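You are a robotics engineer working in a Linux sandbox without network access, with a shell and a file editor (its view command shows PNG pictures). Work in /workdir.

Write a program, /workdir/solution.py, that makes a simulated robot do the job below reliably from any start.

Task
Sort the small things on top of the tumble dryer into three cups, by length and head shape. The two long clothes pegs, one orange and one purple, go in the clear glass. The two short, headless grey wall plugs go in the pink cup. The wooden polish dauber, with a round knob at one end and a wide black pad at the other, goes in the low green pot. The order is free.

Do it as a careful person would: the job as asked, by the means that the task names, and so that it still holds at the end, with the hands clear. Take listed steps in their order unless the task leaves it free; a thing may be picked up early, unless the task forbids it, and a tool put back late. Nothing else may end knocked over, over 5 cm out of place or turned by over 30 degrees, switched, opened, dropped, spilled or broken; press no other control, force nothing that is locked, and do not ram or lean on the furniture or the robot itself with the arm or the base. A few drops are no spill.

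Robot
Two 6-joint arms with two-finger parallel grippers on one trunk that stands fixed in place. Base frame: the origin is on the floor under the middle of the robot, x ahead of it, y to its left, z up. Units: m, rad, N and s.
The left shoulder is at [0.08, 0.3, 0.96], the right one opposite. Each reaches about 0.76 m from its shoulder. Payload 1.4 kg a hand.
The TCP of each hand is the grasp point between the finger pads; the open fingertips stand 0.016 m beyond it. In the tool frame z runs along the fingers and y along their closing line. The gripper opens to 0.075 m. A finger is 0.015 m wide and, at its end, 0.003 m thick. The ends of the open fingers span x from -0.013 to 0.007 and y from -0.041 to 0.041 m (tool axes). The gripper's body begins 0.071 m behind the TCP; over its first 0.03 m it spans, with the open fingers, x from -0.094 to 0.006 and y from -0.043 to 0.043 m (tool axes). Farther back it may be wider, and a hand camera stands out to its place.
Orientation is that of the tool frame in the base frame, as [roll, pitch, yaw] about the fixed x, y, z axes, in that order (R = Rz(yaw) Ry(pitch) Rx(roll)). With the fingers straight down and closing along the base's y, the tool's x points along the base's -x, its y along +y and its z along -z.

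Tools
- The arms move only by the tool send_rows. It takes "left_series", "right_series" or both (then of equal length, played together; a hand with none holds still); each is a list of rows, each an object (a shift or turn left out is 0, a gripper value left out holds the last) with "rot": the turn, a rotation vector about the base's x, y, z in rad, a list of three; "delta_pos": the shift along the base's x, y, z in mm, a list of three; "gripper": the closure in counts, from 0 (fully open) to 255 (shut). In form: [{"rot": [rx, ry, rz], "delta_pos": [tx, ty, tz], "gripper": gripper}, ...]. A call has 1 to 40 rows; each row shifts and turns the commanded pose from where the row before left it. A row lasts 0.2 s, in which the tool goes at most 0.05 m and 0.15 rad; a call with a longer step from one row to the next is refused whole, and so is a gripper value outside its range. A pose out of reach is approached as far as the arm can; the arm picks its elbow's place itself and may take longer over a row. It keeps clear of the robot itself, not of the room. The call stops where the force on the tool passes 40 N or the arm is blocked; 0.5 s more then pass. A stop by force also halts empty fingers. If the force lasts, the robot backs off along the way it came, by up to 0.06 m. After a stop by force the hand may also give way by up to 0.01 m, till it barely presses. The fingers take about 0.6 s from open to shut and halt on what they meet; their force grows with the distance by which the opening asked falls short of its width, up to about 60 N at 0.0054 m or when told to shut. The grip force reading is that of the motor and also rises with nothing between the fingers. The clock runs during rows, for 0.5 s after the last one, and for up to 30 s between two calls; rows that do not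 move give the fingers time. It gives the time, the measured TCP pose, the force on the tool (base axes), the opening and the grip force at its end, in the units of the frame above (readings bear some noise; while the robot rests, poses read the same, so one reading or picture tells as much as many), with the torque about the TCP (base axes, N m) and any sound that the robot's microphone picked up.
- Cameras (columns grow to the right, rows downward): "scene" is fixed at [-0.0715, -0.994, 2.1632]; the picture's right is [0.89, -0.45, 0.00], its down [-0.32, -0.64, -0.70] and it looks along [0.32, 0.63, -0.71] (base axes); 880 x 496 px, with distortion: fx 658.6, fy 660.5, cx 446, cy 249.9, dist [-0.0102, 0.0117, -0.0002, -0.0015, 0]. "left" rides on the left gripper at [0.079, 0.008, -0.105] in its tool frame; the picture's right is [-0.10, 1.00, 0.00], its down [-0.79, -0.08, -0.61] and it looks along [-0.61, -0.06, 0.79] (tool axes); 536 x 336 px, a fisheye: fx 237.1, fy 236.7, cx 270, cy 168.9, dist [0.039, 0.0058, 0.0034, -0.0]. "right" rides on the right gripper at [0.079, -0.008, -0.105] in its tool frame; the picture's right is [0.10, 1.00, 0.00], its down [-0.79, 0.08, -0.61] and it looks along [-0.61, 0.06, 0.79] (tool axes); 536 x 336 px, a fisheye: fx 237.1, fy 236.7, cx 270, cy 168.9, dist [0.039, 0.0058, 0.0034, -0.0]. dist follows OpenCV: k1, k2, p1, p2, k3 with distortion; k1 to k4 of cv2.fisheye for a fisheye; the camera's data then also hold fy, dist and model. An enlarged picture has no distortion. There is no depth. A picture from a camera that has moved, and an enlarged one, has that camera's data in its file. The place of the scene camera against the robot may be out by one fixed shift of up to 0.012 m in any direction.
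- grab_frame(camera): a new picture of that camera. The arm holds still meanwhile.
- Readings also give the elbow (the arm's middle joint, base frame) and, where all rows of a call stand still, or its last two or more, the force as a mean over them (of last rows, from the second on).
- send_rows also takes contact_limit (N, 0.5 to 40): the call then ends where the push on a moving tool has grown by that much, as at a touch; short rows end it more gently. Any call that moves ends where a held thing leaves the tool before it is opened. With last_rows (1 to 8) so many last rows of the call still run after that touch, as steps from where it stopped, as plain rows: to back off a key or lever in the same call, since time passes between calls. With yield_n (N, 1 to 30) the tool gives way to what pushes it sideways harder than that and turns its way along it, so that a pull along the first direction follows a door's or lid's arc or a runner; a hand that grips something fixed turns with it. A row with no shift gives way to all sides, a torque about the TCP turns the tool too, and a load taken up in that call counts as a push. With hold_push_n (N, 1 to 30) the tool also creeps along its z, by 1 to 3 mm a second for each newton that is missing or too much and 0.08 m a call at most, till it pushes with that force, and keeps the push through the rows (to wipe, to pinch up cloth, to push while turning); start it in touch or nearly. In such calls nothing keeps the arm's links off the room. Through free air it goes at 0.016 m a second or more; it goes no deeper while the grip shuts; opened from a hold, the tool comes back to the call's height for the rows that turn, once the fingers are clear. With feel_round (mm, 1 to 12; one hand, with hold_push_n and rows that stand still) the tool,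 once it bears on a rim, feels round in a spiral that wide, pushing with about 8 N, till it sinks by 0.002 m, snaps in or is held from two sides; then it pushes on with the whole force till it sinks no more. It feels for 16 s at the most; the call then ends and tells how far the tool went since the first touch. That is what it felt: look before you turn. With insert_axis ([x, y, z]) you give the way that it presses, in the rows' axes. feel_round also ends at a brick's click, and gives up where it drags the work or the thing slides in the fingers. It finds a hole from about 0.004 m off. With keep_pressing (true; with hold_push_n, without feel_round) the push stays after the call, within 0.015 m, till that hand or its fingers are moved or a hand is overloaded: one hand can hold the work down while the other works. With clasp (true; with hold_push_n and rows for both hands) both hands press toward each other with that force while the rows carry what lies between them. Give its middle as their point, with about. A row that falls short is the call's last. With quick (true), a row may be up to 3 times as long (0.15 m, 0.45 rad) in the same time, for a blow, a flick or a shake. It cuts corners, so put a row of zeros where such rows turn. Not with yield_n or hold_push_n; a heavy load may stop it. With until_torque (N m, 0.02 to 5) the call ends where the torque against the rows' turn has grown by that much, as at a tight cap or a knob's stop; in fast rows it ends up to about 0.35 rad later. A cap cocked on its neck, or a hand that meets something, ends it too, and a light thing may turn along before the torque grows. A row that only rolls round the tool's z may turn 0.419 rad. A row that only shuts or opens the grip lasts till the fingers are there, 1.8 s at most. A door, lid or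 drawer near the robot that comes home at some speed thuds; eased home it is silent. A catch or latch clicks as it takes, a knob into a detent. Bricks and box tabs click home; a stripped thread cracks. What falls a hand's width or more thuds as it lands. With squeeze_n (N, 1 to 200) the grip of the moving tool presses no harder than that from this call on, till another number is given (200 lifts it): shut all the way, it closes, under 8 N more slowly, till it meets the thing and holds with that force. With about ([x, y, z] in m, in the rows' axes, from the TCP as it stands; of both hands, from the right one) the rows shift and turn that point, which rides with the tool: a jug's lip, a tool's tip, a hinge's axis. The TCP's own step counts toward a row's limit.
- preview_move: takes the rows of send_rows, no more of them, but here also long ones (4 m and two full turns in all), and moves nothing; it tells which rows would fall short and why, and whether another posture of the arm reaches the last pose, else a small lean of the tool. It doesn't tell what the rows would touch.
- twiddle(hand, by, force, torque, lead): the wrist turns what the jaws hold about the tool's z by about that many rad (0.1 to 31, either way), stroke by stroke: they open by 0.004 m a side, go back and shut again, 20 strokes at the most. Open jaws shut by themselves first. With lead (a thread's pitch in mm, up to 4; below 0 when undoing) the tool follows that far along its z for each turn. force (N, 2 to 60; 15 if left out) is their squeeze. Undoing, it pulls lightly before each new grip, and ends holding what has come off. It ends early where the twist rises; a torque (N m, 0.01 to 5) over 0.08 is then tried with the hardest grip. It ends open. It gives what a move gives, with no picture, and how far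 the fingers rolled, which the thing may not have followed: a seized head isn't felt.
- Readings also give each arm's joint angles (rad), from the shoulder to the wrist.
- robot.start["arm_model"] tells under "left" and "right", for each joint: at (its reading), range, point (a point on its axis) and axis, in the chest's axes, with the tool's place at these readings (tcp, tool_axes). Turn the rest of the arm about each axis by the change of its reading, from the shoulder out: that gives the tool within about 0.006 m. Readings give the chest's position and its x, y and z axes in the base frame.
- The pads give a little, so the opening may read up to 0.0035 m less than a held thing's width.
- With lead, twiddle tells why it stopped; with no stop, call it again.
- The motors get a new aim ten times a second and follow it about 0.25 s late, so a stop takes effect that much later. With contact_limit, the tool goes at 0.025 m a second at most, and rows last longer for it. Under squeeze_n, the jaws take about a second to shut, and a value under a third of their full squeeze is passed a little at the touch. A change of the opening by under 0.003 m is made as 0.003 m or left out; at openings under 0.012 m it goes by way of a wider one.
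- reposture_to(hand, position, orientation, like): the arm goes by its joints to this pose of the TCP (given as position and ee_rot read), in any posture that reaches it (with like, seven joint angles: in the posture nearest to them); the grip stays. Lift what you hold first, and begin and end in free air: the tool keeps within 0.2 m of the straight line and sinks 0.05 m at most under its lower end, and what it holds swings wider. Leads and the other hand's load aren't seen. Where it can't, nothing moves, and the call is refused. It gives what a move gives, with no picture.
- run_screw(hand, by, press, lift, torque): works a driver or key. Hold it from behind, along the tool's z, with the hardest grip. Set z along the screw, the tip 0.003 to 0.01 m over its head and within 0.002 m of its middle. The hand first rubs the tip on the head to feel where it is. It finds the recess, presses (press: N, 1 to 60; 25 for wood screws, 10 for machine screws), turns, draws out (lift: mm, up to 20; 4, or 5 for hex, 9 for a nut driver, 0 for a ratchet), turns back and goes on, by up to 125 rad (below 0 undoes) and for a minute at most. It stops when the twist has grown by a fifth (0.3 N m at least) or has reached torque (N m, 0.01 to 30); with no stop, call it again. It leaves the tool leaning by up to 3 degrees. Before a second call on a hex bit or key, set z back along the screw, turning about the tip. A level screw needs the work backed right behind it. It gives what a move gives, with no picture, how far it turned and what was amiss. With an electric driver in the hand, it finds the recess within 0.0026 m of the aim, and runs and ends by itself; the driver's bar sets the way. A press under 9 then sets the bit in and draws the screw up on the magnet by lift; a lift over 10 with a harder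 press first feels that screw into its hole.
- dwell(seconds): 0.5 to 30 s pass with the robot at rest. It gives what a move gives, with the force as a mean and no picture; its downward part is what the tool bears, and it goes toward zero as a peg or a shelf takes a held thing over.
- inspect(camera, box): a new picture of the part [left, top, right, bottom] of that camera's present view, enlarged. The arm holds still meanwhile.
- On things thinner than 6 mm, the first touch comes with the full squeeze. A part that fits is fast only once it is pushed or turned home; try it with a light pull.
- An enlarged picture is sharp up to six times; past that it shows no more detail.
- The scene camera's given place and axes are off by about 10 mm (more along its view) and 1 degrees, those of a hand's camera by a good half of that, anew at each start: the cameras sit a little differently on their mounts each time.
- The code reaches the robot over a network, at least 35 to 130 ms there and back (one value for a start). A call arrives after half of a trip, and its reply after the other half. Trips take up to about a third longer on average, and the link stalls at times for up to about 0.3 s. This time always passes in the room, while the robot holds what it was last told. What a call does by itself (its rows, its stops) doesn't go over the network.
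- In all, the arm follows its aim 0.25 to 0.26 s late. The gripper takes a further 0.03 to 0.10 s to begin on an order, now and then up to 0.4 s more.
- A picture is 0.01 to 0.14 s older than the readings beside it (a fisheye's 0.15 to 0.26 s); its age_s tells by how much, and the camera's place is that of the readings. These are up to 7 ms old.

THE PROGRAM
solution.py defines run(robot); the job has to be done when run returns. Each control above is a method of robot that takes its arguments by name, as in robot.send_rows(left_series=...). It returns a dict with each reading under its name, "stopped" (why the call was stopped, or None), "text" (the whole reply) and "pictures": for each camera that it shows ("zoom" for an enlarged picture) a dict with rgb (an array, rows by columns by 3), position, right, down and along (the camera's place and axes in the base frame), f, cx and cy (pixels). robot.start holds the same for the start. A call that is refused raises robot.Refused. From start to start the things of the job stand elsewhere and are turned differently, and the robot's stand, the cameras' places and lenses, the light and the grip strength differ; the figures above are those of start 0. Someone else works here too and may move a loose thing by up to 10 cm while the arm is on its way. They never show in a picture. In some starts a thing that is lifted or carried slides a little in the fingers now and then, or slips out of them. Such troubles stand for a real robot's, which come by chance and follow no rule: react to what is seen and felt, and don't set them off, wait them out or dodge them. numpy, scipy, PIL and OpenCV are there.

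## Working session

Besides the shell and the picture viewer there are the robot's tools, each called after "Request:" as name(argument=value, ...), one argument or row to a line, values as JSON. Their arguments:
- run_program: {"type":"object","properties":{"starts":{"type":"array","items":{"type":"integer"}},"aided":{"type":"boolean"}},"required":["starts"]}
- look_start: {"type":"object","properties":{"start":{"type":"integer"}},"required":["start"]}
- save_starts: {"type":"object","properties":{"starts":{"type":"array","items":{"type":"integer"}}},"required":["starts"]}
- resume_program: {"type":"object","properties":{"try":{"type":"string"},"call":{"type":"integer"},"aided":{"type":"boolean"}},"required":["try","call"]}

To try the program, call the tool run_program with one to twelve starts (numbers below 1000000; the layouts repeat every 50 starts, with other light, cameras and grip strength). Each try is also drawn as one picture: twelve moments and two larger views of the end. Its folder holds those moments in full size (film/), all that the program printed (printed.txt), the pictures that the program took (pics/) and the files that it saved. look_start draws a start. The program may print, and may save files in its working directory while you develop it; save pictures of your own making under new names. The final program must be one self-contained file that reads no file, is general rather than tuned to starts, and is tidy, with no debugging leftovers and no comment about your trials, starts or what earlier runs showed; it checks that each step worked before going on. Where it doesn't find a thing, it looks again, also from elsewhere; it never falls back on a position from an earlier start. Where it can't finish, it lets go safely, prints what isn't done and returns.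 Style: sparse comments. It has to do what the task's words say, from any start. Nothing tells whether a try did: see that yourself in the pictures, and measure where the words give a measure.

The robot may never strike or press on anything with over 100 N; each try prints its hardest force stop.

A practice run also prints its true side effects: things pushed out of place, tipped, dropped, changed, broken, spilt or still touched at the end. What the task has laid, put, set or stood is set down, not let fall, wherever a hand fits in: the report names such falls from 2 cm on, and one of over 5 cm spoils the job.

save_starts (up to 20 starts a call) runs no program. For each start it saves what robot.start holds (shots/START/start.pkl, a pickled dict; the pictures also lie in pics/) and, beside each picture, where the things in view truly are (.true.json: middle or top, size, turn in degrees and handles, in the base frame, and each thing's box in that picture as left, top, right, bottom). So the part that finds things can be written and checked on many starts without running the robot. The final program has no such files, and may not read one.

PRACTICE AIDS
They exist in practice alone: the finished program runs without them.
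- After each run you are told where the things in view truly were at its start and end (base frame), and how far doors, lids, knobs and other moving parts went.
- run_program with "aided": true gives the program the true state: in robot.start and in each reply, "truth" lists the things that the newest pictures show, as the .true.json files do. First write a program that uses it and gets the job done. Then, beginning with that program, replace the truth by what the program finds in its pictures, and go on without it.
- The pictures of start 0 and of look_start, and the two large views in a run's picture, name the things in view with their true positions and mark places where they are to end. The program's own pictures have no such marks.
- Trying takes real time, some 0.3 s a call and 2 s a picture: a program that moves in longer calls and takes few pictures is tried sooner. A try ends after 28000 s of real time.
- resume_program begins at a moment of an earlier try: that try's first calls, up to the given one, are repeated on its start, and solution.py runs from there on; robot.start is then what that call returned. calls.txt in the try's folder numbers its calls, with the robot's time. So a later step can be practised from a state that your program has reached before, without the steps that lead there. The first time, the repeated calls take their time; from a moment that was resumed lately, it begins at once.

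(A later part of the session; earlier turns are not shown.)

```bash
cd /workdir; cat > solution.py <<'E'
import os, sys, pickle, time
import numpy as np
def run(robot):
    print(os.getcwd(), os.listdir('.'), __file__ if '__file__' in globals() else None, os.path.exists('/workdir/dev'))
    print([a for a in dir(robot) if not a.startswith('_')])
    print(robot.start.keys())
    print(robot.start.get('truth'))
    rows=[{"delta_pos":[0,0,40]}]*4
    r=robot.send_rows(left_series=rows,right_series=rows)
    print(r.keys(), r['pictures'].keys()); print(r['text'])
    r=robot.preview_move(left_series=[{"delta_pos":[400,0,0]}])
    print(r.keys()); print(r['text'])
    r=robot.grab_frame(camera='left')
    print(r.keys(), r['pictures'].keys()); print(r['text']); print(r.get('truth'))
    r=robot.grab_frame(camera='right')
    r=robot.inspect(camera='left',box=[150,100,400,300])
    print(r.keys(), r['pictures'].keys()); print(r['text']); print({k:(v if k!='rgb' else v.shape) for k,v in r['pictures']['zoom'].items()})
    r=robot.inspect(camera='scene',box=[250,0,550,250])
    print({k:(v if k!='rgb' else v.shape) for k,v in r['pictures']['zoom'].items()})
    r=robot.inspect(camera='scene',box=[500,250,800,495])
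    r=robot.send_rows(left_series=[{"gripper":255}]*4,right_series=[{"gripper":255}]*4)
    print(r['text'])
    r=robot.inspect(camera='scene',box=[250,0,550,250])
    r=robot.grab_frame(camera='right')
    pickle.dump(1,open('t.pkl','wb'))
E
```

```text
(no output)
```

Request:
run_program(
  starts=[4],
  aided=true,
)

```text
start 4: the program ran to its end; ended at 4 s after 10 calls; force stops 0; side effects: none; picture: runs/003_start4/film.png
truly, at the start (base frame, m): grey wall plug middle [0.526, 0.127, 0.854], turned -109.0 degrees; dose cup top [0.622, 0.163, 0.854], turned 118.0 degrees; grey wall plug middle [0.521, 0.159, 0.854], turned 92.0 degrees; orange clothes peg middle [0.52, -0.015, 0.855], turned -141.0 degrees; tooth glass top [0.617, -0.077, 0.862], turned 82.0 degrees; purple clothes peg middle [0.466, -0.185, 0.855], turned 83.0 degrees; polish dauber middle [0.701, 0.013, 0.892], turned 83.0 degrees; travel pot top [0.802, 0.177, 0.854], turned -94.0 degrees; purple clothes peg jaw middle [0.475, -0.188, 0.855], turned to -0.0 degrees (shut 0.0, open 20.0); tumble dryer water tank middle [0.468, 0.248, 0.768], slid to 0.0 (shut 0.0, open 0.2); tumble dryer start button middle [0.394, -0.195, 0.76], slid to -0.0 (shut 0.0, open 0.002); tumble dryer power button middle [0.394, -0.09, 0.76], slid to -0.0 (shut 0.0, open 0.002); tumble dryer program dial middle [0.386, 0.065, 0.776], turned to -0.0 degrees (shut 0.0, open 315.0); pink dosing cup middle [0.622, 0.163, 0.88], turned 118.0 degrees; tooth glass middle [0.617, -0.077, 0.896], turned 82.0 degrees; orange clothes peg jaw middle [0.515, -0.006, 0.855], turned to -0.0 degrees (shut 0.0, open 20.0)
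truly, at the end (base frame, m): grey wall plug middle [0.526, 0.127, 0.854], turned -109.0 degrees; dose cup top [0.622, 0.163, 0.854], turned 118.0 degrees; grey wall plug middle [0.521, 0.159, 0.854], turned 92.0 degrees; orange clothes peg middle [0.52, -0.015, 0.855], turned -141.0 degrees; tooth glass top [0.617, -0.077, 0.862], turned 82.0 degrees; purple clothes peg middle [0.466, -0.185, 0.855], turned 83.0 degrees; polish dauber middle [0.701, 0.013, 0.892], turned 83.0 degrees; travel pot top [0.802, 0.177, 0.854], turned -94.0 degrees; purple clothes peg jaw middle [0.475, -0.188, 0.855], turned to -0.0 degrees (shut 0.0, open 20.0); tumble dryer water tank middle [0.468, 0.248, 0.768], slid to 0.0 (shut 0.0, open 0.2); tumble dryer start button middle [0.394, -0.195, 0.76], slid to -0.0 (shut 0.0, open 0.002); pink dosing cup middle [0.622, 0.163, 0.88], turned 118.0 degrees; tumble dryer power button middle [0.394, -0.09, 0.76], slid to -0.0 (shut 0.0, open 0.002); tumble dryer program dial middle [0.386, 0.065, 0.776], turned to -0.0 degrees (shut 0.0, open 315.0); tooth glass middle [0.617, -0.077, 0.896], turned 82.0 degrees; orange clothes peg jaw middle [0.515, -0.006, 0.855], turned to -0.0 degrees (shut 0.0, open 20.0)
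truly, parts that move: purple clothes peg jaw turns from 0 (shut) to 20 (open) degrees: -0 at the start, -0 to -0 on the way, -0 at the end; tumble dryer water tank slides from 0 (shut) to 200 (open) mm: 0 at the start, 0 to 0 on the way, 0 at the end; tumble dryer start button slides from 0 (shut) to 2 (open) mm: -0 at the start, -0 to -0 on the way, -0 at the end; tumble dryer power button slides from 0 (shut) to 2 (open) mm: -0 at the start, -0 to -0 on the way, -0 at the end; tumble dryer program dial turns from 0 (shut) to 315 (open) degrees: -0 at the start, -0 to -0 on the way, -0 at the end; orange clothes peg jaw turns from 0 (shut) to 20 (open) degrees: -0 at the start, -0 to -0 on the way, -0 at the end
ame': 'pink dosing cup', 'centre': [0.622, 0.163, 0.88], 'size': [0.068, 0.066, 0.06], 'yaw': 118.0, 'tilt': 0, 'foot_top_z': [0.85, 0.91]}, {'name': 'tumble dryer power button', 'centre': [0.394, -0.09, 0.76], 'handles': [[0.392, -0.09, 0.76]], 'moves': 'slides', 'axis': [1.0, 0.0, 0.0], 'now': -0.0, 'shut_open': [0.0, 0.002]}, {'name': 'tumble dryer program dial', 'centre': [0.386, 0.065, 0.776], 'handles': [[0.384, 0.065, 0.776]], 'moves': 'turns', 'axis': [1.0, 0.0, 0.0], 'pivot': [0.396, 0.065, 0.776], 'now': -0.0, 'shut_open': [0.0, 315.0]}, {'name': 'tooth glass', 'centre': [0.617, -0.077, 0.896], 'size': [0.08, 0.078, 0.092], 'yaw': 82.0, 'tilt': 0, 'foot_top_z': [0.85, 0.942]}, {'name': 'orange clothes peg jaw', 'centre': [0.515, -0.006, 0.855], 'handles': [[0.49, -0.022, 0.855]], 'moves': 'turns', 'axis': [0.0, 0.0, 1.0], 'pivot': [0.517, -0.011, 0.855], 'now': -0.0, 'shut_open': [0.0, 20.0]}]
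dict_keys(['stopped', 'text', '1.77 times; it has an f, cx and cy of its own', 'truth', 'pictures']) dict_keys(['zoom'])
1.77 times; it has an f, cx and cy of its own
{'position': array([0.3164, 0.3064, 1.1136]), 'right': array([ 0.1103,  0.9938, -0.0107]), 'down': array([ 0.7855, -0.0805,  0.6137]), 'along': array([ 0.609 , -0.0761, -0.7895]), 'f': 420.0, 'cx': 254.9, 'cy': 194.9, 'age_s': 0.208, 'rgb': (536, 536, 3)}
{'position': array([0.74  , 0.6729, 1.4849]), 'right': array([-0.9595,  0.2818,  0.    ]), 'down': array([ 0.1724,  0.5869, -0.7911]), 'along': array([-0.2229, -0.7591, -0.6117]), 'f': 1229.5, 'cx': 531.1, 'cy': 497.1, 'age_s': 0.049, 'rgb': (497, 880, 3)}
clock: 3.4
left_position: [0.3956, 0.2965, 1.0091]
left_ee_rot: [-3.133, 0.0, 3.129]
left_force: [-3.3, -0.1, -1.9]
left_mean force: [-2.52, 0.19, -1.9]
left_ft_torque: [-0.02, -0.03, 0.02]
left_width: 0.0
left_grasp_force: 44.6
left_joint angles: [0.007, 0.442, 0.0, 1.168, 1.534, 1.562, -0.005]
left_elbow: [0.1929, 0.2988, 1.1989]
right_position: [0.3962, -0.2993, 1.0085]
right_ee_rot: [3.135, -0.004, -3.138]
right_force: [-2.2, -0.8, -1.7]
right_mean force: [-2.35, -0.21, -1.57]
right_ft_torque: [-0.03, -0.01, 0.0]
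right_width: 0.0
right_grasp_force: 43.3
right_joint angles: [-0.002, 0.445, 0.0, 1.166, 1.534, 1.564, -0.005]
right_elbow: [0.1931, -0.3002, 1.198]
left joints allow a turn about the tool's z of: [2.094, -2.094]
right joints allow a turn about the tool's z of: [2.094, -2.094]
chest position: [-0.0001, -0.0, 0.96]
chest axes: [[1.0, 0.0, 0.0], [0.0, 1.0, 0.0], [0.0, 0.0, 1.0]]
```

```bash
cd /workdir; ls -R runs/003_start4 | head -50; cut -c1-400 runs/003_start4/printed.txt | head -70; cat runs/003_start4/calls.txt
```

```text
runs/003_start4:
calls.txt
film
film.png
pics
printed.txt
solution.py
t.pkl

runs/003_start4/film:
00_0s.png
01_0s.png
02_0s.png
03_0s.png
04_0s.png
05_0s.png
06_4s.png
07_4s.png
08_4s.png
09_4s.png
10_4s.png
11_4s.png

runs/003_start4/pics:
000_left.json
000_left.png
000_right.json
000_right.png
000_scene.json
000_scene.png
003_left.json
003_left.png
004_right.json
004_right.png
005_zoom.json
005_zoom.png
006_zoom.json
006_zoom.png
007_zoom.json
007_zoom.png
009_zoom.json
009_zoom.png
010_right.json
010_right.png
/workdir/runs/003_start4 ['.link', 'solution.py', 'printed.txt', 'pics'] solution.py True
['Refused', 'start']
dict_keys(['stopped', 'text', 'clock', 'left_position', 'left_ee_rot', 'left_force', 'left_ft_torque', 'left_width', 'left_grasp_force', 'left_joint angles', 'left_elbow', 'right_position', 'right_ee_rot', 'right_force', 'right_ft_torque', 'right_width', 'right_grasp_force', 'right_joint angles', 'right_elbow', 'chest position', 'chest axes', 'truth', 'pictures', 'arm_model'])
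[{'name': 'grey wall plug', 'centre': [0.526, 0.127, 0.854], 'size': [0.008, 0.036, 0.008], 'yaw': -109.0, 'tilt': 0, 'foot_top_z': [0.85, 0.858]}, {'name': 'dose cup', 'top': [0.622, 0.163, 0.854], 'size': [0.038, 0.038], 'yaw': 118.0}, {'name': 'grey wall plug', 'centre': [0.521, 0.159, 0.854], 'size': [0.008, 0.036, 0.008], 'yaw': 92.0, 'tilt': 0, 'foot_top_z': [0.85, 0.858]}, {'name': 'orange 
dict_keys(['stopped', 'text', 'clock', 'left_position', 'left_ee_rot', 'left_force', 'left_ft_torque', 'left_width', 'left_grasp_force', 'left_joint angles', 'left_elbow', 'left hand out of reach, approached as far as the arm can', 'right_position', 'right_ee_rot', 'right_force', 'right_ft_torque', 'right_width', 'right_grasp_force', 'right_joint angles', 'right_elbow', 'right hand out of reach, a
clock: 1.4
left_position: [0.396, 0.2963, 1.0089]
left_ee_rot: [-3.133, 0.0, 3.129]
left_force: [-5.2, -1.2, -3.2]
left_ft_torque: [0.01, -0.01, -0.04]
left_width: 0.0749
left_grasp_force: 0.0
left_joint angles: [0.007, 0.442, 0.0, 1.168, 1.532, 1.562, -0.005]
left_elbow: [0.1929, 0.2988, 1.1989]
left hand out of reach, approached as far as the arm can: row 4 (row 4: joint 4 at its end (1 is at the shoulder); short by 0.037 m and 0.0 rad)
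right_position: [0.3962, -0.2992, 1.0081]
right_ee_rot: [3.135, -0.004, -3.138]
right_force: [-2.9, -0.8, -2.6]
right_ft_torque: [0.01, -0.03, 0.04]
right_width: 0.0749
right_grasp_force: 0.1
right_joint angles: [0.0, 0.445, 0.0, 1.168, 1.532, 1.564, -0.005]
right_elbow: [0.1938, -0.2999, 1.1981]
right hand out of reach, approached as far as the arm can: row 4 (row 4: joint 4 at its end (1 is at the shoulder); short by 0.036 m and 0.0 rad)
left joints allow a turn about the tool's z of: [2.094, -2.094]
right joints allow a turn about the tool's z of: [2.094, -2.094]
chest position: [-0.0001, -0.0, 0.96]
chest axes: [[1.0, 0.0, 0.0], [0.0, 1.0, 0.0], [0.0, 0.0, 1.0]]
dict_keys(['stopped', 'text', 'left hand would fall short', 'truth', 'pictures'])
left hand would fall short: row 1 (row 1: joint 4 at its end (1 is at the shoulder); short by 0.396 m and 0.0 rad; no clear posture reaches the last pose from here)
dict_keys(['stopped', 'text', 'taken', 'truth', 'pictures']) dict_keys(['left'])
taken
[{'name': 'grey wall plug', 'centre': [0.526, 0.127, 0.854], 'size': [0.008, 0.036, 0.008], 'yaw': -109.0, 'tilt': 0, 'foot_top_z': [0.85, 0.858]}, {'name': 'dose cup', 'top': [0.622, 0.163, 0.854], 'size': [0.038, 0.038], 'yaw': 118.0}, {'name': 'grey wall plug', 'centre': [0.521, 0.159, 0.854], 'size': [0.008, 0.036, 0.008], 'yaw': 92.0, 'tilt': 0, 'foot_top_z': [0.85, 0.858]}, {'name': 'orange 
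dict_keys(['stopped', 'text', '1.77 times; it has an f, cx and cy of its own', 'truth', 'pictures']) dict_keys(['zoom'])
1.77 times; it has an f, cx and cy of its own
{'position': array([0.3164, 0.3064, 1.1136]), 'right': array([ 0.1103,  0.9938, -0.0107]), 'down': array([ 0.7855, -0.0805,  0.6137]), 'along': array([ 0.609 , -0.0761, -0.7895]), 'f': 420.0, 'cx': 254.9, 'cy': 194.9, 'age_s': 0.208, 'rgb': (536, 536, 3)}
{'position': array([0.74  , 0.6729, 1.4849]), 'right': array([-0.9595,  0.2818,  0.    ]), 'down': array([ 0.1724,  0.5869, -0.7911]), 'along': array([-0.2229, -0.7591, -0.6117]), 'f': 1229.5, 'cx': 531.1, 'cy': 497.1, 'age_s': 0.049, 'rgb': (497, 880, 3)}
clock: 3.4
left_position: [0.3956, 0.2965, 1.0091]
left_ee_rot: [-3.133, 0.0, 3.129]
left_force: [-3.3, -0.1, -1.9]
left_mean force: [-2.52, 0.19, -1.9]
left_ft_torque: [-0.02, -0.03, 0.02]
left_width: 0.0
left_grasp_force: 44.6
left_joint angles: [0.007, 0.442, 0.0, 1.168, 1.534, 1.562, -0.005]
left_elbow: [0.1929, 0.2988, 1.1989]
right_position: [0.3962, -0.2993, 1.0085]
right_ee_rot: [3.135, -0.004, -3.138]
right_force: [-2.2, -0.8, -1.7]
right_mean force: [-2.35, -0.21, -1.57]
right_ft_torque: [-0.03, -0.01, 0.0]
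right_width: 0.0
right_grasp_force: 43.3
right_joint angles: [-0.002, 0.445, 0.0, 1.166, 1.534, 1.564, -0.005]
right_elbow: [0.1931, -0.3002, 1.198]
left joints allow a turn about the tool's z of: [2.094, -2.094]
right joints allow a turn about the tool's z of: [2.094, -2.094]
chest position: [-0.0001, -0.0, 0.96]
chest axes: [[1.0, 0.0, 0.0], [0.0, 1.0, 0.0], [0.0, 0.0, 1.0]]
1 1.4 s send_rows
2 1.4 s preview_move
3 1.5 s grab_frame
4 1.5 s grab_frame
5 1.6 s inspect
6 1.6 s inspect
7 1.7 s inspect
8 3.4 s send_rows
9 3.5 s inspect
10 3.5 s grab_frame
```

```bash
cd /workdir; cat > dev/mont.py <<'E'
import cv2,sys,numpy as np
def mont(files,out='/workdir/dev/m.png',cols=3,h=None):
    ims=[cv2.imread(f) if isinstance(f,str) else f for f in files]
    if h: ims=[cv2.resize(i,(int(i.shape[1]*h/i.shape[0]),h),interpolation=cv2.INTER_AREA if h<i.shape[0] else cv2.INTER_CUBIC) for i in ims]
    rows=[]
    for k in range(0,len(ims),cols):
        r=ims[k:k+cols]; H=max(i.shape[0] for i in r)
        rows.append(np.hstack([np.pad(i,((0,H-i.shape[0]),(0,2),(0,0))) for i in r]))
    W=max(r.shape[1] for r in rows)
    cv2.imwrite(out,np.vstack([np.pad(r,((0,2),(0,W-r.shape[1]),(0,0))) for r in rows]))
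if __name__=='__main__':
    mont(sys.argv[3:],cols=int(sys.argv[1]),h=int(sys.argv[2]) or None)
E
P=runs/003_start4/pics; python dev/mont.py 3 0 $P/003_left.png $P/004_right.png $P/010_right.png $P/005_zoom.png $P/007_zoom.png; cp dev/m.png dev/m1.png; python dev/mont.py 2 0 $P/006_zoom.png $P/009_zoom.png
python - <<'E'
import json,glob,collections,numpy as np
D=collections.defaultdict(list)
for s in sorted(int(p.split('/')[-1]) for p in glob.glob('/workdir/shots/*')):
    T={}
    for c in ('scene','left','right'):
        for t in json.load(open(f'/workdir/shots/{s}/pics/000_{c}.true.json'))['things']:
            p=t.get('centre',t.get('top'))
            T[(t['name'],tuple(p))]=t
    for (n,p) in T: D[n].append((s,)+p)
for n,v in D.items():
    v=np.array(v); r=np.minimum(np.hypot(v[:,1]-.06,v[:,2]-.3),np.hypot(v[:,1]-.06,v[:,2]+.3))
    print(n,len(v),v[:,1:].min(0),v[:,1:].max(0),'r',np.round(np.percentile(r,[0,50,90,100]),3), v[np.argmax(r)])
print(np.array(D['tumble dryer start button']))
E
```

```text
grey wall plug 77 [ 0.317 -0.052  0.854] [0.675 0.332 0.854] r [0.296 0.434 0.527 0.627] [30.     0.675  0.18   0.854]
dose cup 38 [0.48  0.029 0.854] [0.767 0.31  0.854] r [0.426 0.536 0.646 0.73 ] [30.     0.767  0.117  0.854]
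orange clothes peg 39 [ 0.355 -0.223  0.855] [0.58  0.062 0.855] r [0.329 0.455 0.523 0.544] [17.     0.534 -0.033  0.855]
tooth glass 75 [ 0.439 -0.298  0.862] [0.711 0.024 0.896] r [0.382 0.549 0.623 0.679] [14.     0.703 -0.081  0.862]
purple clothes peg 39 [ 0.374 -0.312  0.855] [0.56  0.051 0.855] r [0.329 0.417 0.495 0.528] [ 3.90e+01  5.16e-01 -3.30e-02  8.55e-01]
polish dauber 39 [ 0.423 -0.148  0.892] [0.704 0.159 0.892] r [0.437 0.545 0.636 0.702] [4.    0.701 0.013 0.892]
travel pot 39 [ 0.506 -0.149  0.854] [0.802 0.244 0.854] r [0.502 0.641 0.734 0.759] [10.     0.768  0.027  0.854]
pink dosing cup 37 [0.48  0.029 0.88 ] [0.767 0.31  0.88 ] r [0.426 0.536 0.646 0.73 ] [30.     0.767  0.117  0.88 ]
tumble dryer start button 37 [ 0.294 -0.295  0.76 ] [ 0.394 -0.195  0.76 ] r [0.24  0.303 0.35  0.35 ] [ 4.     0.394 -0.195  0.76 ]
purple clothes peg jaw 39 [ 0.368 -0.305  0.855] [0.554 0.052 0.855] r [0.33  0.419 0.488 0.537] [ 3.90e+01  5.22e-01 -2.60e-02  8.55e-01]
tumble dryer water tank 39 [0.368 0.148 0.768] [0.468 0.248 0.768] r [0.324 0.372 0.421 0.435] [3.    0.468 0.148 0.768]
orange clothes peg jaw 39 [ 0.347 -0.214  0.855] [0.584 0.062 0.855] r [0.338 0.451 0.527 0.549] [17.     0.543 -0.038  0.855]
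tumble dryer power button 37 [ 0.294 -0.19   0.76 ] [ 0.394 -0.09   0.76 ] r [0.283 0.352 0.395 0.395] [ 4.     0.394 -0.09   0.76 ]
green travel pot 10 [ 0.506 -0.149  0.868] [0.716 0.244 0.868] r [0.502 0.584 0.645 0.683] [6.    0.716 0.109 0.868]
tumble dryer program dial 35 [ 0.286 -0.035  0.776] [0.386 0.065 0.776] r [0.362 0.397 0.428 0.433] [10.     0.386  0.015  0.776]
salt block 5 [ 0.685 -0.263  0.88 ] [ 0.747 -0.19   0.88 ] r [0.626 0.673 0.689 0.696] [14.     0.747 -0.19   0.88 ]
[[ 0.     0.344 -0.245  0.76 ]
 [ 1.     0.294 -0.245  0.76 ]
 [ 2.     0.344 -0.245  0.76 ]
 [ 3.     0.394 -0.295  0.76 ]
 [ 4.     0.394 -0.195  0.76 ]
 [ 6.     0.344 -0.195  0.76 ]
 [ 7.     0.394 -0.195  0.76 ]
 [ 8.     0.344 -0.195  0.76 ]
 [ 9.     0.344 -0.245  0.76 ]
 [10.     0.394 -0.245  0.76 ]
 [12.     0.394 -0.295  0.76 ]
 [13.     0.394 -0.195  0.76 ]
 [14.     0.394 -0.245  0.76 ]
 [15.     0.344 -0.245  0.76 ]
 [16.     0.344 -0.195  0.76 ]
 [17.     0.394 -0.245  0.76 ]
 [18.     0.344 -0.245  0.76 ]
 [19.     0.344 -0.195  0.76 ]
 [20.     0.344 -0.195  0.76 ]
 [21.     0.344 -0.245  0.76 ]
 [22.     0.344 -0.295  0.76 ]
 [23.     0.344 -0.195  0.76 ]
 [24.     0.344 -0.295  0.76 ]
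 [25.     0.344 -0.195  0.76 ]
 [26.     0.394 -0.195  0.76 ]
 [27.     0.294 -0.245  0.76 ]
 [28.     0.344 -0.245  0.76 ]
 [29.     0.344 -0.245  0.76 ]
 [30.     0.394 -0.245  0.76 ]
 [31.     0.394 -0.195  0.76 ]
 [32.     0.344 -0.245  0.76 ]
 [33.     0.344 -0.245  0.76 ]
 [34.     0.344 -0.195  0.76 ]
 [36.     0.394 -0.295  0.76 ]
 [37.     0.344 -0.245  0.76 ]
 [38.     0.344 -0.295  0.76 ]
 [39.     0.344 -0.195  0.76 ]]
```

View /workdir/dev/m1.png

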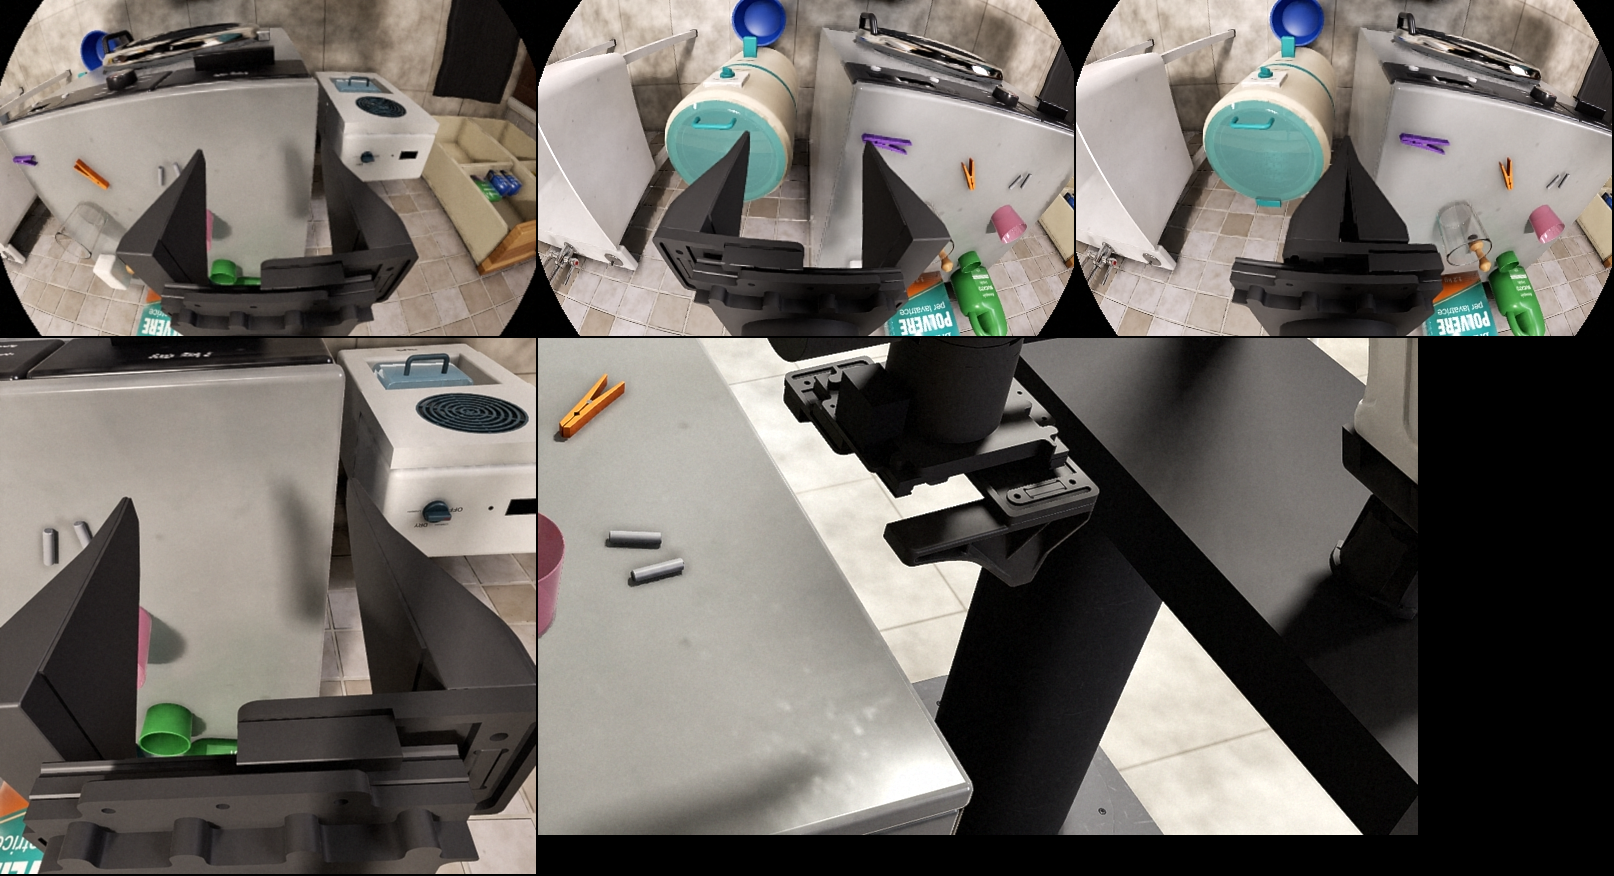

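View /workdir/dev/m.png

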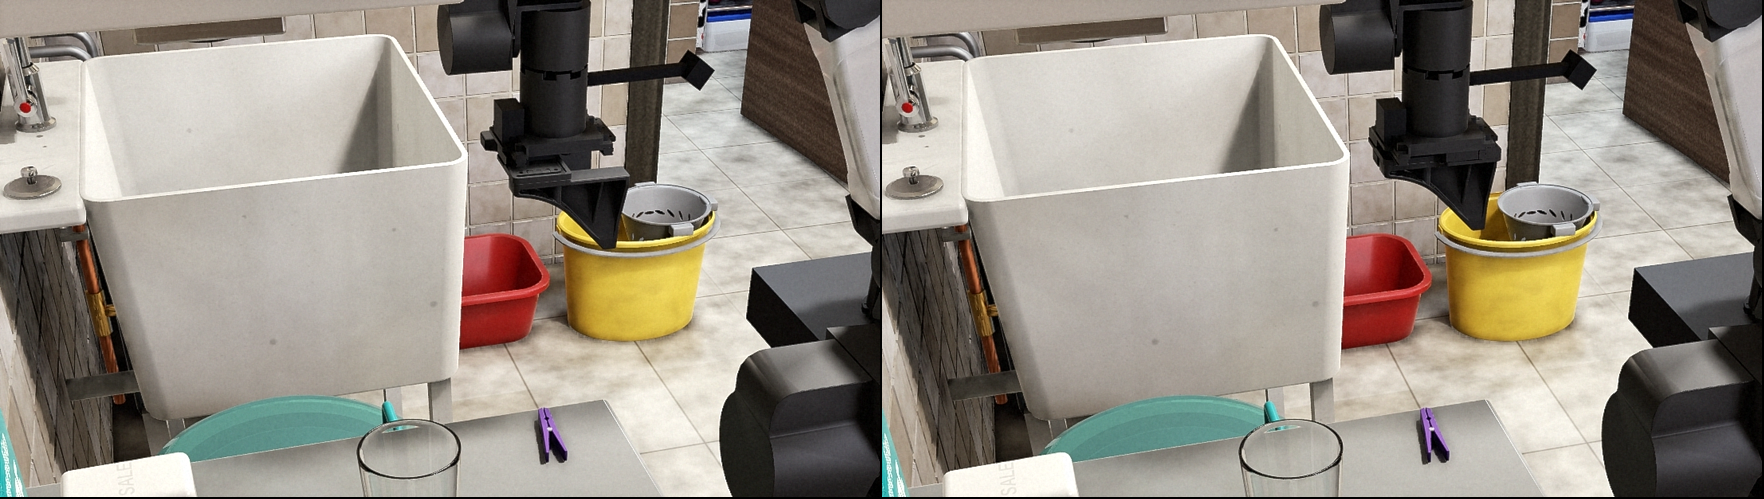

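```bash
cd /workdir; cat > dev/kin.py <<'E'
import numpy as np
from scipy.spatial.transform import Rotation as Rot
SIDE={'left':1,'right':-1}
UP=np.array([0,0,1.])
def Rz(a): return Rot.from_rotvec([0,0,a]).as_matrix()
def Ry(a): return Rot.from_rotvec([0,a,0]).as_matrix()
def Rx(a): return Rot.from_rotvec([a,0,0]).as_matrix()
DOWN=np.diag([-1.,1,-1])
def orient(az,tilt,roll=0,side=0):
    return Rz(az)@Ry(-tilt)@Rx(side)@DOWN@Rz(roll)
def fk_model(m,q,chest=np.array([0,0,.96]),frames=False):
    R=np.eye(3); t=np.zeros(3); fr=[]
    for a,p,at,x in zip(m['axis'],m['point'],m['at'],q):
        a=np.array(a,float); p=np.array(p); n=np.linalg.norm(a)
        if n<.5: continue
        fr.append((R@p+t+chest,R@a/n))
        Q=Rot.from_rotvec(a/n*(x-at)).as_matrix()
        t=t+R@(p-Q@p); R=R@Q
    out=(R@np.array(m['tcp'])+t+chest, R@np.array(m['tool_axes']).T)
    return out+(fr,) if frames else out
L1,L2,L3=0.264,0.2523,0.074
WR=np.array([-0.0436,0,-0.1665])
def ik(side,p,R):
    """returns yaw, shoulder, elbow, wrist pitch, wrist yaw, roll, reach (geometric angles)"""
    W=p+R@WR-np.array([.06,.3*SIDE[side],.96])
    az=np.arctan2(W[1],W[0]); r=np.hypot(W[0],W[1])-.02
    A=Rz(-az)@R; z=A[:,2]
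    s=np.arcsin(np.clip(z[1],-1,1)); tilt=np.arctan2(z[0],-z[2])
    B=(Ry(-tilt)@Rx(s)@DOWN).T@A; roll=np.arctan2(B[1,0],B[0,0])
    a,b=r-L3*np.sin(tilt),W[2]+L3*np.cos(tilt); d=np.hypot(a,b)
    bend=np.arccos(np.clip((d*d-L1*L1-L2*L2)/(2*L1*L2),-1,1))
    up=np.arctan2(b,a)+np.arctan2(L2*np.sin(bend),L1+L2*np.cos(bend))
    q2=np.pi/2-up; q3=bend+0.24; q4=np.pi-q2-q3-tilt
    return np.array([az,q2,q3,q4,s,roll]),d
def ok(side,p,R,m=0.05):
    q,d=ik(side,p,R)
    return d<.512 and abs(q[3])<1.536-m and abs(q[4])<1.5 and abs(q[5])<2.06-m and q[2]<3.0 and abs(q[1])<1.5
def pose(r,side): return np.array(r[side+'_position']),Rot.from_euler('xyz',r[side+'_ee_rot']).as_matrix()
def rows_between(p0,R0,p1,R1,v=.04,w=.12):
    rv=Rot.from_matrix(R1@R0.T).as_rotvec(); d=p1-p0
    n=int(max(1,np.ceil(np.linalg.norm(d)/v),np.ceil(np.linalg.norm(rv)/w)))
    return [{'delta_pos':list(map(float,d/n*1000)),'rot':list(map(float,rv/n))} for _ in range(n)]
CAM=np.array([.079,0,-.105])
E
cat > solution.py <<'E'
import sys, pickle, time
sys.path.insert(0,'/workdir/dev')
from kin import *
def run(robot):
    rng=np.random.default_rng(1)
    log=[]; r=robot.start
    cmd={s:pose(r,s) for s in SIDE}
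    def go(s,p,R):
        nonlocal r
        rows=rows_between(*cmd[s],p,R)+[{}]*2
        while rows:
            r=robot.send_rows(**{s+'_series':rows[:40]}); rows=rows[40:]
        cmd[s]=(p,R)
        q,Q=pose(r,s)
        print(s,np.round((q-p)*1000,1),np.round(np.degrees(Rot.from_matrix(Q@R.T).as_rotvec()),1),r[s+'_force'],r['stopped'],[k for k in r if 'reach' in k], list(r['pictures']))
    def path_ok(s,p,R):
        p0,R0=cmd[s]; rv=Rot.from_matrix(R@R0.T).as_rotvec()
        for t in np.linspace(0,1,15)[1:]:
            Q=Rot.from_rotvec(rv*t).as_matrix()@R0; x=p0+(p-p0)*t
            if not ok(s,x,Q) or (x+Q@CAM)[2]<.99: return False
        return True
    for s in SIDE:
        go(s,cmd[s][0]+[0,0,.1],cmd[s][1])
        go(s,np.array([.35,.42*SIDE[s],1.0]),orient(.3*SIDE[s],.3))
    r=robot.send_rows(left_series=[{'gripper':255}],right_series=[{'gripper':255}])
    for s in SIDE:
        park=cmd[s]; n=0
        while n<32:
            p=np.array([rng.uniform(.35,.62),SIDE[s]*rng.uniform(-.05,.35),rng.uniform(.985,1.08)])
            az=np.arctan2(p[1]-.3*SIDE[s],p[0]-.06)
            R=orient(az,rng.uniform(-.3,1.0),rng.uniform(-1.7,1.7)*rng.choice([.3,1]),rng.uniform(-.3,.3))
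            if not path_ok(s,p,R): continue
            for k in range(2 if n%4==0 else 1):
                go(s,p+k*np.array([0,0,.012]),R)
                f=robot.grab_frame(camera=s)['pictures'][s]
                log.append((s,{k:v for k,v in r.items() if k not in('pictures','truth')},f,cmd[s]))
            n+=1
        mid=np.array([.45,.25*SIDE[s],1.03]),orient(0,.5)
        go(s,*mid); go(s,*park)
    pickle.dump((robot.start,log),open('log.pkl','wb'))
E
python - <<'E'
import sys,pickle; sys.path.insert(0,'/workdir/dev')
from kin import *
d=pickle.load(open('/workdir/shots/0/start.pkl','rb'))
for s in SIDE: print(ik(s,*pose(d,s)),d[s+'_joint angles'])
E
```

```text
(array([8.26928705e-04, 4.62287089e-01, 1.62972523e+00, 1.04555566e+00,
       5.57492075e-03, 4.41961562e-03]), np.float64(0.39666229234958517)) [0.0, 0.464, 0.0, 1.627, 1.047, 1.576, -0.005]
(array([-1.51919565e-03,  4.63969289e-01,  1.62958942e+00,  1.04106262e+00,
        5.62836302e-03, -5.11180497e-03]), np.float64(0.39668472249476766)) [-0.002, 0.466, 0.0, 1.627, 1.042, 1.566, -0.005]
```

Request:
run_program(
  starts=[1,8],
  aided=true,
)

```text
start 1: the program ran to its end; ended at 228 s after 169 calls; force stops 0; side effects: none; picture: runs/004_start1/film.png
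truly, at the start (base frame, m): grey wall plug middle [0.522, 0.197, 0.854], turned 7.0 degrees; grey wall plug middle [0.317, 0.153, 0.854], turned 177.0 degrees; orange clothes peg middle [0.53, -0.169, 0.855], turned 63.0 degrees; tooth glass top [0.661, -0.023, 0.862], turned 175.0 degrees; purple clothes peg middle [0.466, -0.194, 0.855], turned 62.0 degrees; polish dauber middle [0.528, 0.006, 0.892], turned 141.0 degrees; travel pot top [0.561, 0.085, 0.854], turned 166.0 degrees; purple clothes peg jaw middle [0.473, -0.2, 0.855], turned to -0.0 degrees (shut 0.0, open 20.0); tumble dryer water tank middle [0.368, 0.198, 0.768], slid to 0.0 (shut 0.0, open 0.2); tumble dryer start button middle [0.294, -0.245, 0.76], slid to -0.0 (shut 0.0, open 0.002); orange clothes peg jaw middle [0.537, -0.175, 0.855], turned to -0.0 degrees (shut 0.0, open 20.0); pink dosing cup middle [0.594, 0.193, 0.88], turned -32.0 degrees; tumble dryer power button middle [0.294, -0.14, 0.76], slid to -0.0 (shut 0.0, open 0.002); green travel pot middle [0.561, 0.085, 0.868], turned 166.0 degrees; tumble dryer program dial middle [0.286, 0.015, 0.776], turned to -0.0 degrees (shut 0.0, open 315.0); salt block middle [0.724, -0.19, 0.88], turned -88.0 degrees
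truly, at the end (base frame, m): grey wall plug middle [0.522, 0.197, 0.854], turned 7.0 degrees; dose cup top [0.594, 0.193, 0.854], turned -32.0 degrees; grey wall plug middle [0.317, 0.153, 0.854], turned 177.0 degrees; orange clothes peg middle [0.53, -0.169, 0.855], turned 63.0 degrees; tooth glass top [0.661, -0.023, 0.862], turned 175.0 degrees; purple clothes peg middle [0.466, -0.194, 0.855], turned 62.0 degrees; polish dauber middle [0.528, 0.006, 0.892], turned 141.0 degrees; travel pot top [0.561, 0.085, 0.854], turned 166.0 degrees; purple clothes peg jaw middle [0.473, -0.2, 0.855], turned to -0.0 degrees (shut 0.0, open 20.0); tumble dryer start button middle [0.294, -0.245, 0.76], slid to -0.0 (shut 0.0, open 0.002); tumble dryer water tank middle [0.368, 0.198, 0.768], slid to 0.0 (shut 0.0, open 0.2); orange clothes peg jaw middle [0.537, -0.175, 0.855], turned to -0.0 degrees (shut 0.0, open 20.0); pink dosing cup middle [0.594, 0.193, 0.88], turned -32.0 degrees; tumble dryer power button middle [0.294, -0.14, 0.76], slid to -0.0 (shut 0.0, open 0.002); green travel pot middle [0.561, 0.085, 0.868], turned 166.0 degrees; spin dryer lid middle [0.588, -0.55, 0.636], turned to -0.0 degrees (shut 0.0, open 100.0)
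truly, parts that move: purple clothes peg jaw turns from 0 (shut) to 20 (open) degrees: -0 at the start, -0 to -0 on the way, -0 at the end; tumble dryer water tank slides from 0 (shut) to 200 (open) mm: 0 at the start, 0 to 0 on the way, 0 at the end; tumble dryer start button slides from 0 (shut) to 2 (open) mm: -0 at the start, -0 to -0 on the way, -0 at the end; orange clothes peg jaw turns from 0 (shut) to 20 (open) degrees: -0 at the start, -0 to -0 on the way, -0 at the end; tumble dryer power button slides from 0 (shut) to 2 (open) mm: -0 at the start, -0 to -0 on the way, -0 at the end; tumble dryer program dial turns from 0 (shut) to 315 (open) degrees: -0 at the start, -0 to -0 on the way, -0 at the end; spin dryer lid turns from 0 (shut) to 100 (open) degrees: -0 at the start, -0 to -0 on the way, -0 at the end
] [-0.4  0.1  0.2] [3.3, 0.2, 1.7] None [] []
right [-1.7  0.2 -7.6] [-0.6  0.6  0.3] [0.6, -0.9, -2.6] None [] []
right [-1.6  3.   4.6] [ 0.2 -0.3  0.1] [0.6, 0.2, 1.1] None [] []
right [0.  4.3 3. ] [ 0.4 -0.8  0.1] [-6.6, 0.2, -3.6] None [] []
right [ 3.3  3.2 -0.5] [-0.  -0.  -0.3] [3.1, 1.8, 1.0] None [] []
right [-1.7  4.   2.6] [ 0.1 -0.4  0.7] [-5.0, 0.2, -2.2] None [] []
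right [-2.5  3.9  3.1] [ 0.1 -0.3  0.7] [-5.6, 0.5, -3.4] None [] []
right [-0.6  2.5 -1.5] [ 0.1  0.3 -0.1] [4.0, 3.2, 2.3] None [] []
right [-3.2  1.8  4.7] [ 0.1 -0.2  0.8] [-1.7, 0.0, -0.5] None [] []
right [-2.7 -2.2  1.7] [-0.1 -0.1 -0.3] [-5.1, -3.6, -3.6] None [] []
right [-3.4 -1.3  0.1] [-0.2 -0.3 -0.1] [-10.3, -2.6, -4.3] None [] []
right [-3.1 -0.9  2.6] [-0.2 -0.5 -0. ] [-10.6, -2.8, -4.6] None [] []
right [-1.   0.7 -7.1] [-0.6  0.6  0.4] [0.6, 0.8, -0.3] None [] []
right [ 0.3  2.1 -2.7] [ 0.1  0.6 -0.1] [3.8, -0.1, 1.7] None [] []
right [ 0.3  1.3 -5.7] [-0.4  0.6  0.3] [4.2, 0.4, 1.7] None [] []
right [-2.5 -1.1  1.9] [-0.6 -0.6 -0. ] [-5.4, -1.4, -1.9] None [] []
right [-3.1 -0.7  1.6] [-0.6 -0.5 -0.1] [-6.3, -1.0, -2.3] None [] []
right [ 0.7  3.2 -5.9] [-0.   0.2 -0.1] [2.1, -0.7, -0.4] None [] []
right [ 0.4  1.7 -4.1] [-0.5  0.6  0.1] [3.3, 1.0, 1.2] None [] []
right [-0.1  3.5 -5. ] [0.1 0.4 0. ] [-3.2, 0.5, -3.4] None [] []
right [ 0.8 -0.7  3.9] [-0.5 -0.6 -0.4] [-0.6, -0.1, 2.1] None [] []
right [-1.2 -1.6 -6.3] [-0.8  0.2 -0.3] [-2.2, -0.5, -2.1] None [] []
right [-1.7  1.4  2.4] [0.  0.1 0. ] [-1.3, 0.7, 0.5] None [] []
right [ 2.8  0.8 -1.6] [-0.2 -0.3 -0.5] [1.7, 0.5, 0.7] None [] []
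right [-4.6  2.2 -1.1] [-0.1 -0.2 -0.3] [-6.0, 0.5, -2.5] None [] []
right [ 2.5  1.9 -2.1] [-0.4 -0.4 -0. ] [2.8, 0.5, 1.3] None [] []
right [-0.1  0.3 -5. ] [-0.5 -0.3 -0. ] [-0.5, -0.4, -2.5] None [] []
right [-1.7  3.2  3.3] [-0.1 -0.4  0.4] [0.4, -0.4, 1.3] None [] []
right [1.8 3.8 0.1] [ 0.5 -0.1 -0.1] [1.9, 1.2, 2.8] None [] []
right [-0.2 -0.8 -0.7] [ 0.3 -0.5 -0.5] [-2.4, -4.1, -3.2] None [] []
right [-1.5  0.6  1.4] [-0.6 -0.2  0.4] [-6.1, -0.5, -2.3] None [] []
right [-1.2  0.4  3. ] [-0.5 -0.7  0.3] [-7.1, 0.1, -4.0] None [] []
right [ 1.8  3.3 -5.4] [0.1 0.9 0.2] [5.3, 0.8, 2.6] None [] []
right [-0.   1.6 -1.4] [-0.3 -0.2 -0.3] [-7.1, -7.9, -5.4] None [] []
right [ 1.   2.6 -9.1] [-0.8  0.9  0.3] [7.3, 5.0, 3.1] None [] []
right [ 3.9  0.8 -4.1] [-0.5 -0.1  0.4] [4.1, 1.1, 1.3] None [] []
right [ 3.6 -1.5 -2.8] [-0.6  0.3  0.1] [3.3, -0.8, 1.2] None [] []

start 8: the program ran to its end; ended at 231 s after 169 calls; force stops 0; side effects: none; picture: runs/004_start8/film.png
truly, at the start (base frame, m): grey wall plug middle [0.435, 0.167, 0.854], turned -69.0 degrees; dose cup top [0.531, 0.261, 0.854], turned 168.0 degrees; grey wall plug middle [0.411, 0.292, 0.854], turned 118.0 degrees; orange clothes peg middle [0.399, -0.069, 0.855], turned 1.0 degrees; tooth glass top [0.597, -0.185, 0.862], turned -113.0 degrees; purple clothes peg middle [0.503, -0.172, 0.855], turned -104.0 degrees; polish dauber middle [0.513, 0.159, 0.892], turned -134.0 degrees; travel pot top [0.642, 0.047, 0.854], turned -180.0 degrees; tumble dryer water tank middle [0.418, 0.248, 0.768], slid to 0.0 (shut 0.0, open 0.2); pink dosing cup middle [0.531, 0.261, 0.88], turned 168.0 degrees; purple clothes peg jaw middle [0.494, -0.168, 0.855], turned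 to -0.0 degrees (shut 0.0, open 20.0); tumble dryer start button middle [0.344, -0.195, 0.76], slid to -0.0 (shut 0.0, open 0.002); orange clothes peg jaw middle [0.397, -0.079, 0.855], turned to -0.0 degrees (shut 0.0, open 20.0); tooth glass middle [0.597, -0.185, 0.896], turned -113.0 degrees; tumble dryer power button middle [0.344, -0.09, 0.76], slid to -0.0 (shut 0.0, open 0.002); tumble dryer program dial middle [0.336, 0.065, 0.776], turned to -0.0 degrees (shut 0.0, open 315.0)
truly, at the end (base frame, m): grey wall plug middle [0.435, 0.167, 0.854], turned -69.0 degrees; dose cup top [0.531, 0.261, 0.854], turned 168.0 degrees; grey wall plug middle [0.411, 0.292, 0.854], turned 118.0 degrees; orange clothes peg middle [0.399, -0.069, 0.855], turned 1.0 degrees; tooth glass top [0.597, -0.185, 0.862], turned -113.0 degrees; purple clothes peg middle [0.503, -0.172, 0.855], turned -104.0 degrees; polish dauber middle [0.513, 0.159, 0.892], turned -134.0 degrees; travel pot top [0.642, 0.047, 0.854], turned -180.0 degrees; pink dosing cup middle [0.531, 0.261, 0.88], turned 168.0 degrees; tumble dryer water tank middle [0.418, 0.248, 0.768], slid to 0.0 (shut 0.0, open 0.2); purple clothes peg jaw middle [0.494, -0.168, 0.855], turned to -0.0 degrees (shut 0.0, open 20.0); tumble dryer start button middle [0.344, -0.195, 0.76], slid to -0.0 (shut 0.0, open 0.002); tooth glass middle [0.597, -0.185, 0.896], turned -113.0 degrees; orange clothes peg jaw middle [0.397, -0.079, 0.855], turned to -0.0 degrees (shut 0.0, open 20.0); tumble dryer power button middle [0.344, -0.09, 0.76], slid to -0.0 (shut 0.0, open 0.002); tumble dryer program dial middle [0.336, 0.065, 0.776], turned to -0.0 degrees (shut 0.0, open 315.0)
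truly, parts that move: tumble dryer water tank slides from 0 (shut) to 200 (open) mm: 0 at the start, 0 to 0 on the way, 0 at the end; purple clothes peg jaw turns from 0 (shut) to 20 (open) degrees: -0 at the start, -0 to -0 on the way, -0 at the end; tumble dryer start button slides from 0 (shut) to 2 (open) mm: -0 at the start, -0 to -0 on the way, -0 at the end; orange clothes peg jaw turns from 0 (shut) to 20 (open) degrees: -0 at the start, -0 to -0 on the way, -0 at the end; tumble dryer power button slides from 0 (shut) to 2 (open) mm: -0 at the start, -0 to -0 on the way, -0 at the end; tumble dryer program dial turns from 0 (shut) to 315 (open) degrees: -0 at the start, -0 to -0 on the way, -0 at the end
0.2] [3.7, -0.6, 1.3] None [] []
right [-2.  -1.  -7.9] [-0.2  0.8  0.1] [1.1, -1.0, -2.7] None [] []
right [-3.2  1.8  4.1] [ 0.4 -0.2 -0.2] [-1.4, 0.5, -0.4] None [] []
right [-1.5  4.3  4. ] [ 0.6 -0.7  0.1] [-7.5, -1.3, -3.7] None [] []
right [ 3.7  4.6 -1.5] [ 0.2 -0.2 -0.5] [4.0, 2.0, 1.1] None [] []
right [-1.7  4.3  1.9] [-0.  -0.4  0.6] [-5.8, -0.4, -4.3] None [] []
right [-1.9  4.1  3.8] [-0.1 -0.6  0.6] [-5.4, -1.4, -3.1] None [] []
right [-0.4  0.4 -2.3] [ 0.3  0.5 -0.2] [0.4, -0.2, -0.3] None [] []
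right [-3.6  2.1  2.4] [-0.  -0.   0.6] [1.1, 0.8, 1.7] None [] []
right [-2.5 -0.7 -0.1] [-0.2 -0.1 -0.6] [-4.8, -3.8, -2.8] None [] []
right [-1.6  0.4  2.4] [-0.3 -1.  -0.4] [-7.0, -1.1, -4.2] None [] []
right [-0.9  0.7  3. ] [-0.3 -1.1 -0.3] [-7.1, -1.9, -2.6] None [] []
right [-4.3  0.5 -6.1] [-0.6  1.   0.5] [3.0, -0.6, -0.1] None [] []
right [-0.   0.9 -4.8] [ 0.4  0.6 -0.1] [3.5, 0.8, 1.8] None [] []
right [ 0.5  1.3 -5.1] [-0.4  0.8  0.2] [4.0, 0.0, 0.7] None [] []
right [-3.  -2.6  1.8] [-0.9 -0.6 -0.1] [-5.6, -1.2, -2.1] None [] []
right [-2.9 -2.4  2.4] [-0.9 -0.6 -0.1] [-5.6, -0.3, -1.8] None [] []
right [ 1.8  3.6 -7.5] [-0.   0.4 -0.4] [2.7, 0.3, 0.5] None [] []
right [-1.   2.3 -5.6] [-0.4  0.4  0.3] [3.4, 2.0, 0.7] None [] []
right [ 0.4  5.4 -4.3] [ 0.5 -0.2  0.1] [3.1, 0.9, -0.1] None [] []
right [ 0.  -2.3  4.9] [-0.3 -0.7 -0.3] [-0.7, -0.3, 1.1] None [] []
right [-1.6 -2.3 -4.6] [-0.5 -0.1 -0.2] [-2.3, -1.9, -2.2] None [] []
right [-6.3  3.6  1.5] [ 0.5  0.2 -0.1] [-5.1, -0.9, -1.2] None [] []
right [ 2.4  3.6 -4.5] [-0.4 -0.  -0.7] [2.1, 0.8, 0.0] None [] []
right [-6.7 -0.   1.7] [ 0.1  0.1 -0.6] [-6.3, 0.0, -2.8] None [] []
right [2.3 2.9 1.5] [-0.2 -0.6 -0.1] [1.0, 0.3, -0.7] None [] []
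right [-0.1  1.5 -1.3] [-0.2 -0.4 -0. ] [-1.5, -1.2, -2.3] None [] []
right [-3.4  4.1  4.8] [-0.1 -0.3  0.8] [0.4, 0.6, 2.2] None [] []
right [-2.6  4.2 -0.1] [ 0.1  0.2 -0.2] [0.1, 0.6, 0.5] None [] []
right [-0.2  1.2  0.5] [ 0.5 -0.5 -0.6] [-2.0, -3.7, -3.4] None [] []
right [-1.7  1.5  3.4] [-0.6 -0.6  0.4] [-6.6, 0.1, -3.6] None [] []
right [-1.4  1.8  2.6] [-0.5 -0.6  0.3] [-5.8, 0.9, -2.8] None [] []
right [ 0.1  3.3 -4.5] [ 0.4  0.7 -0.2] [4.7, 0.5, 1.6] None [] []
right [-0.7  0.3  1.2] [ 0.4 -0.9 -0.3] [-5.1, -6.5, -2.9] None [] []
right [ 0.1  3.2 -7.2] [-0.7  0.9  0.6] [4.1, 2.3, 2.0] None [] []
right [ 1.7  1.9 -4. ] [-0.5 -0.3  0.3] [5.1, 1.3, 1.8] None [] []
right [ 0.3 -1.1 -1.6] [-0.3  0.1 -0.4] [3.1, -0.4, 2.2] None [] []
```

```bash
cd /workdir; ls runs
```

```text
003_start4
004_start1
004_start8
```

```bash
cd /workdir; python - <<'E'
import pickle,sys; sys.path.insert(0,'dev')
from mont import mont
st,log=pickle.load(open('runs/004_start1/log.pkl','rb'))
mont([log[i][2]['rgb'][:,:,::-1].copy() for i in (0,3,6,9,12,15,43,46,49)],cols=3)
E
```

```text
(no output)
```

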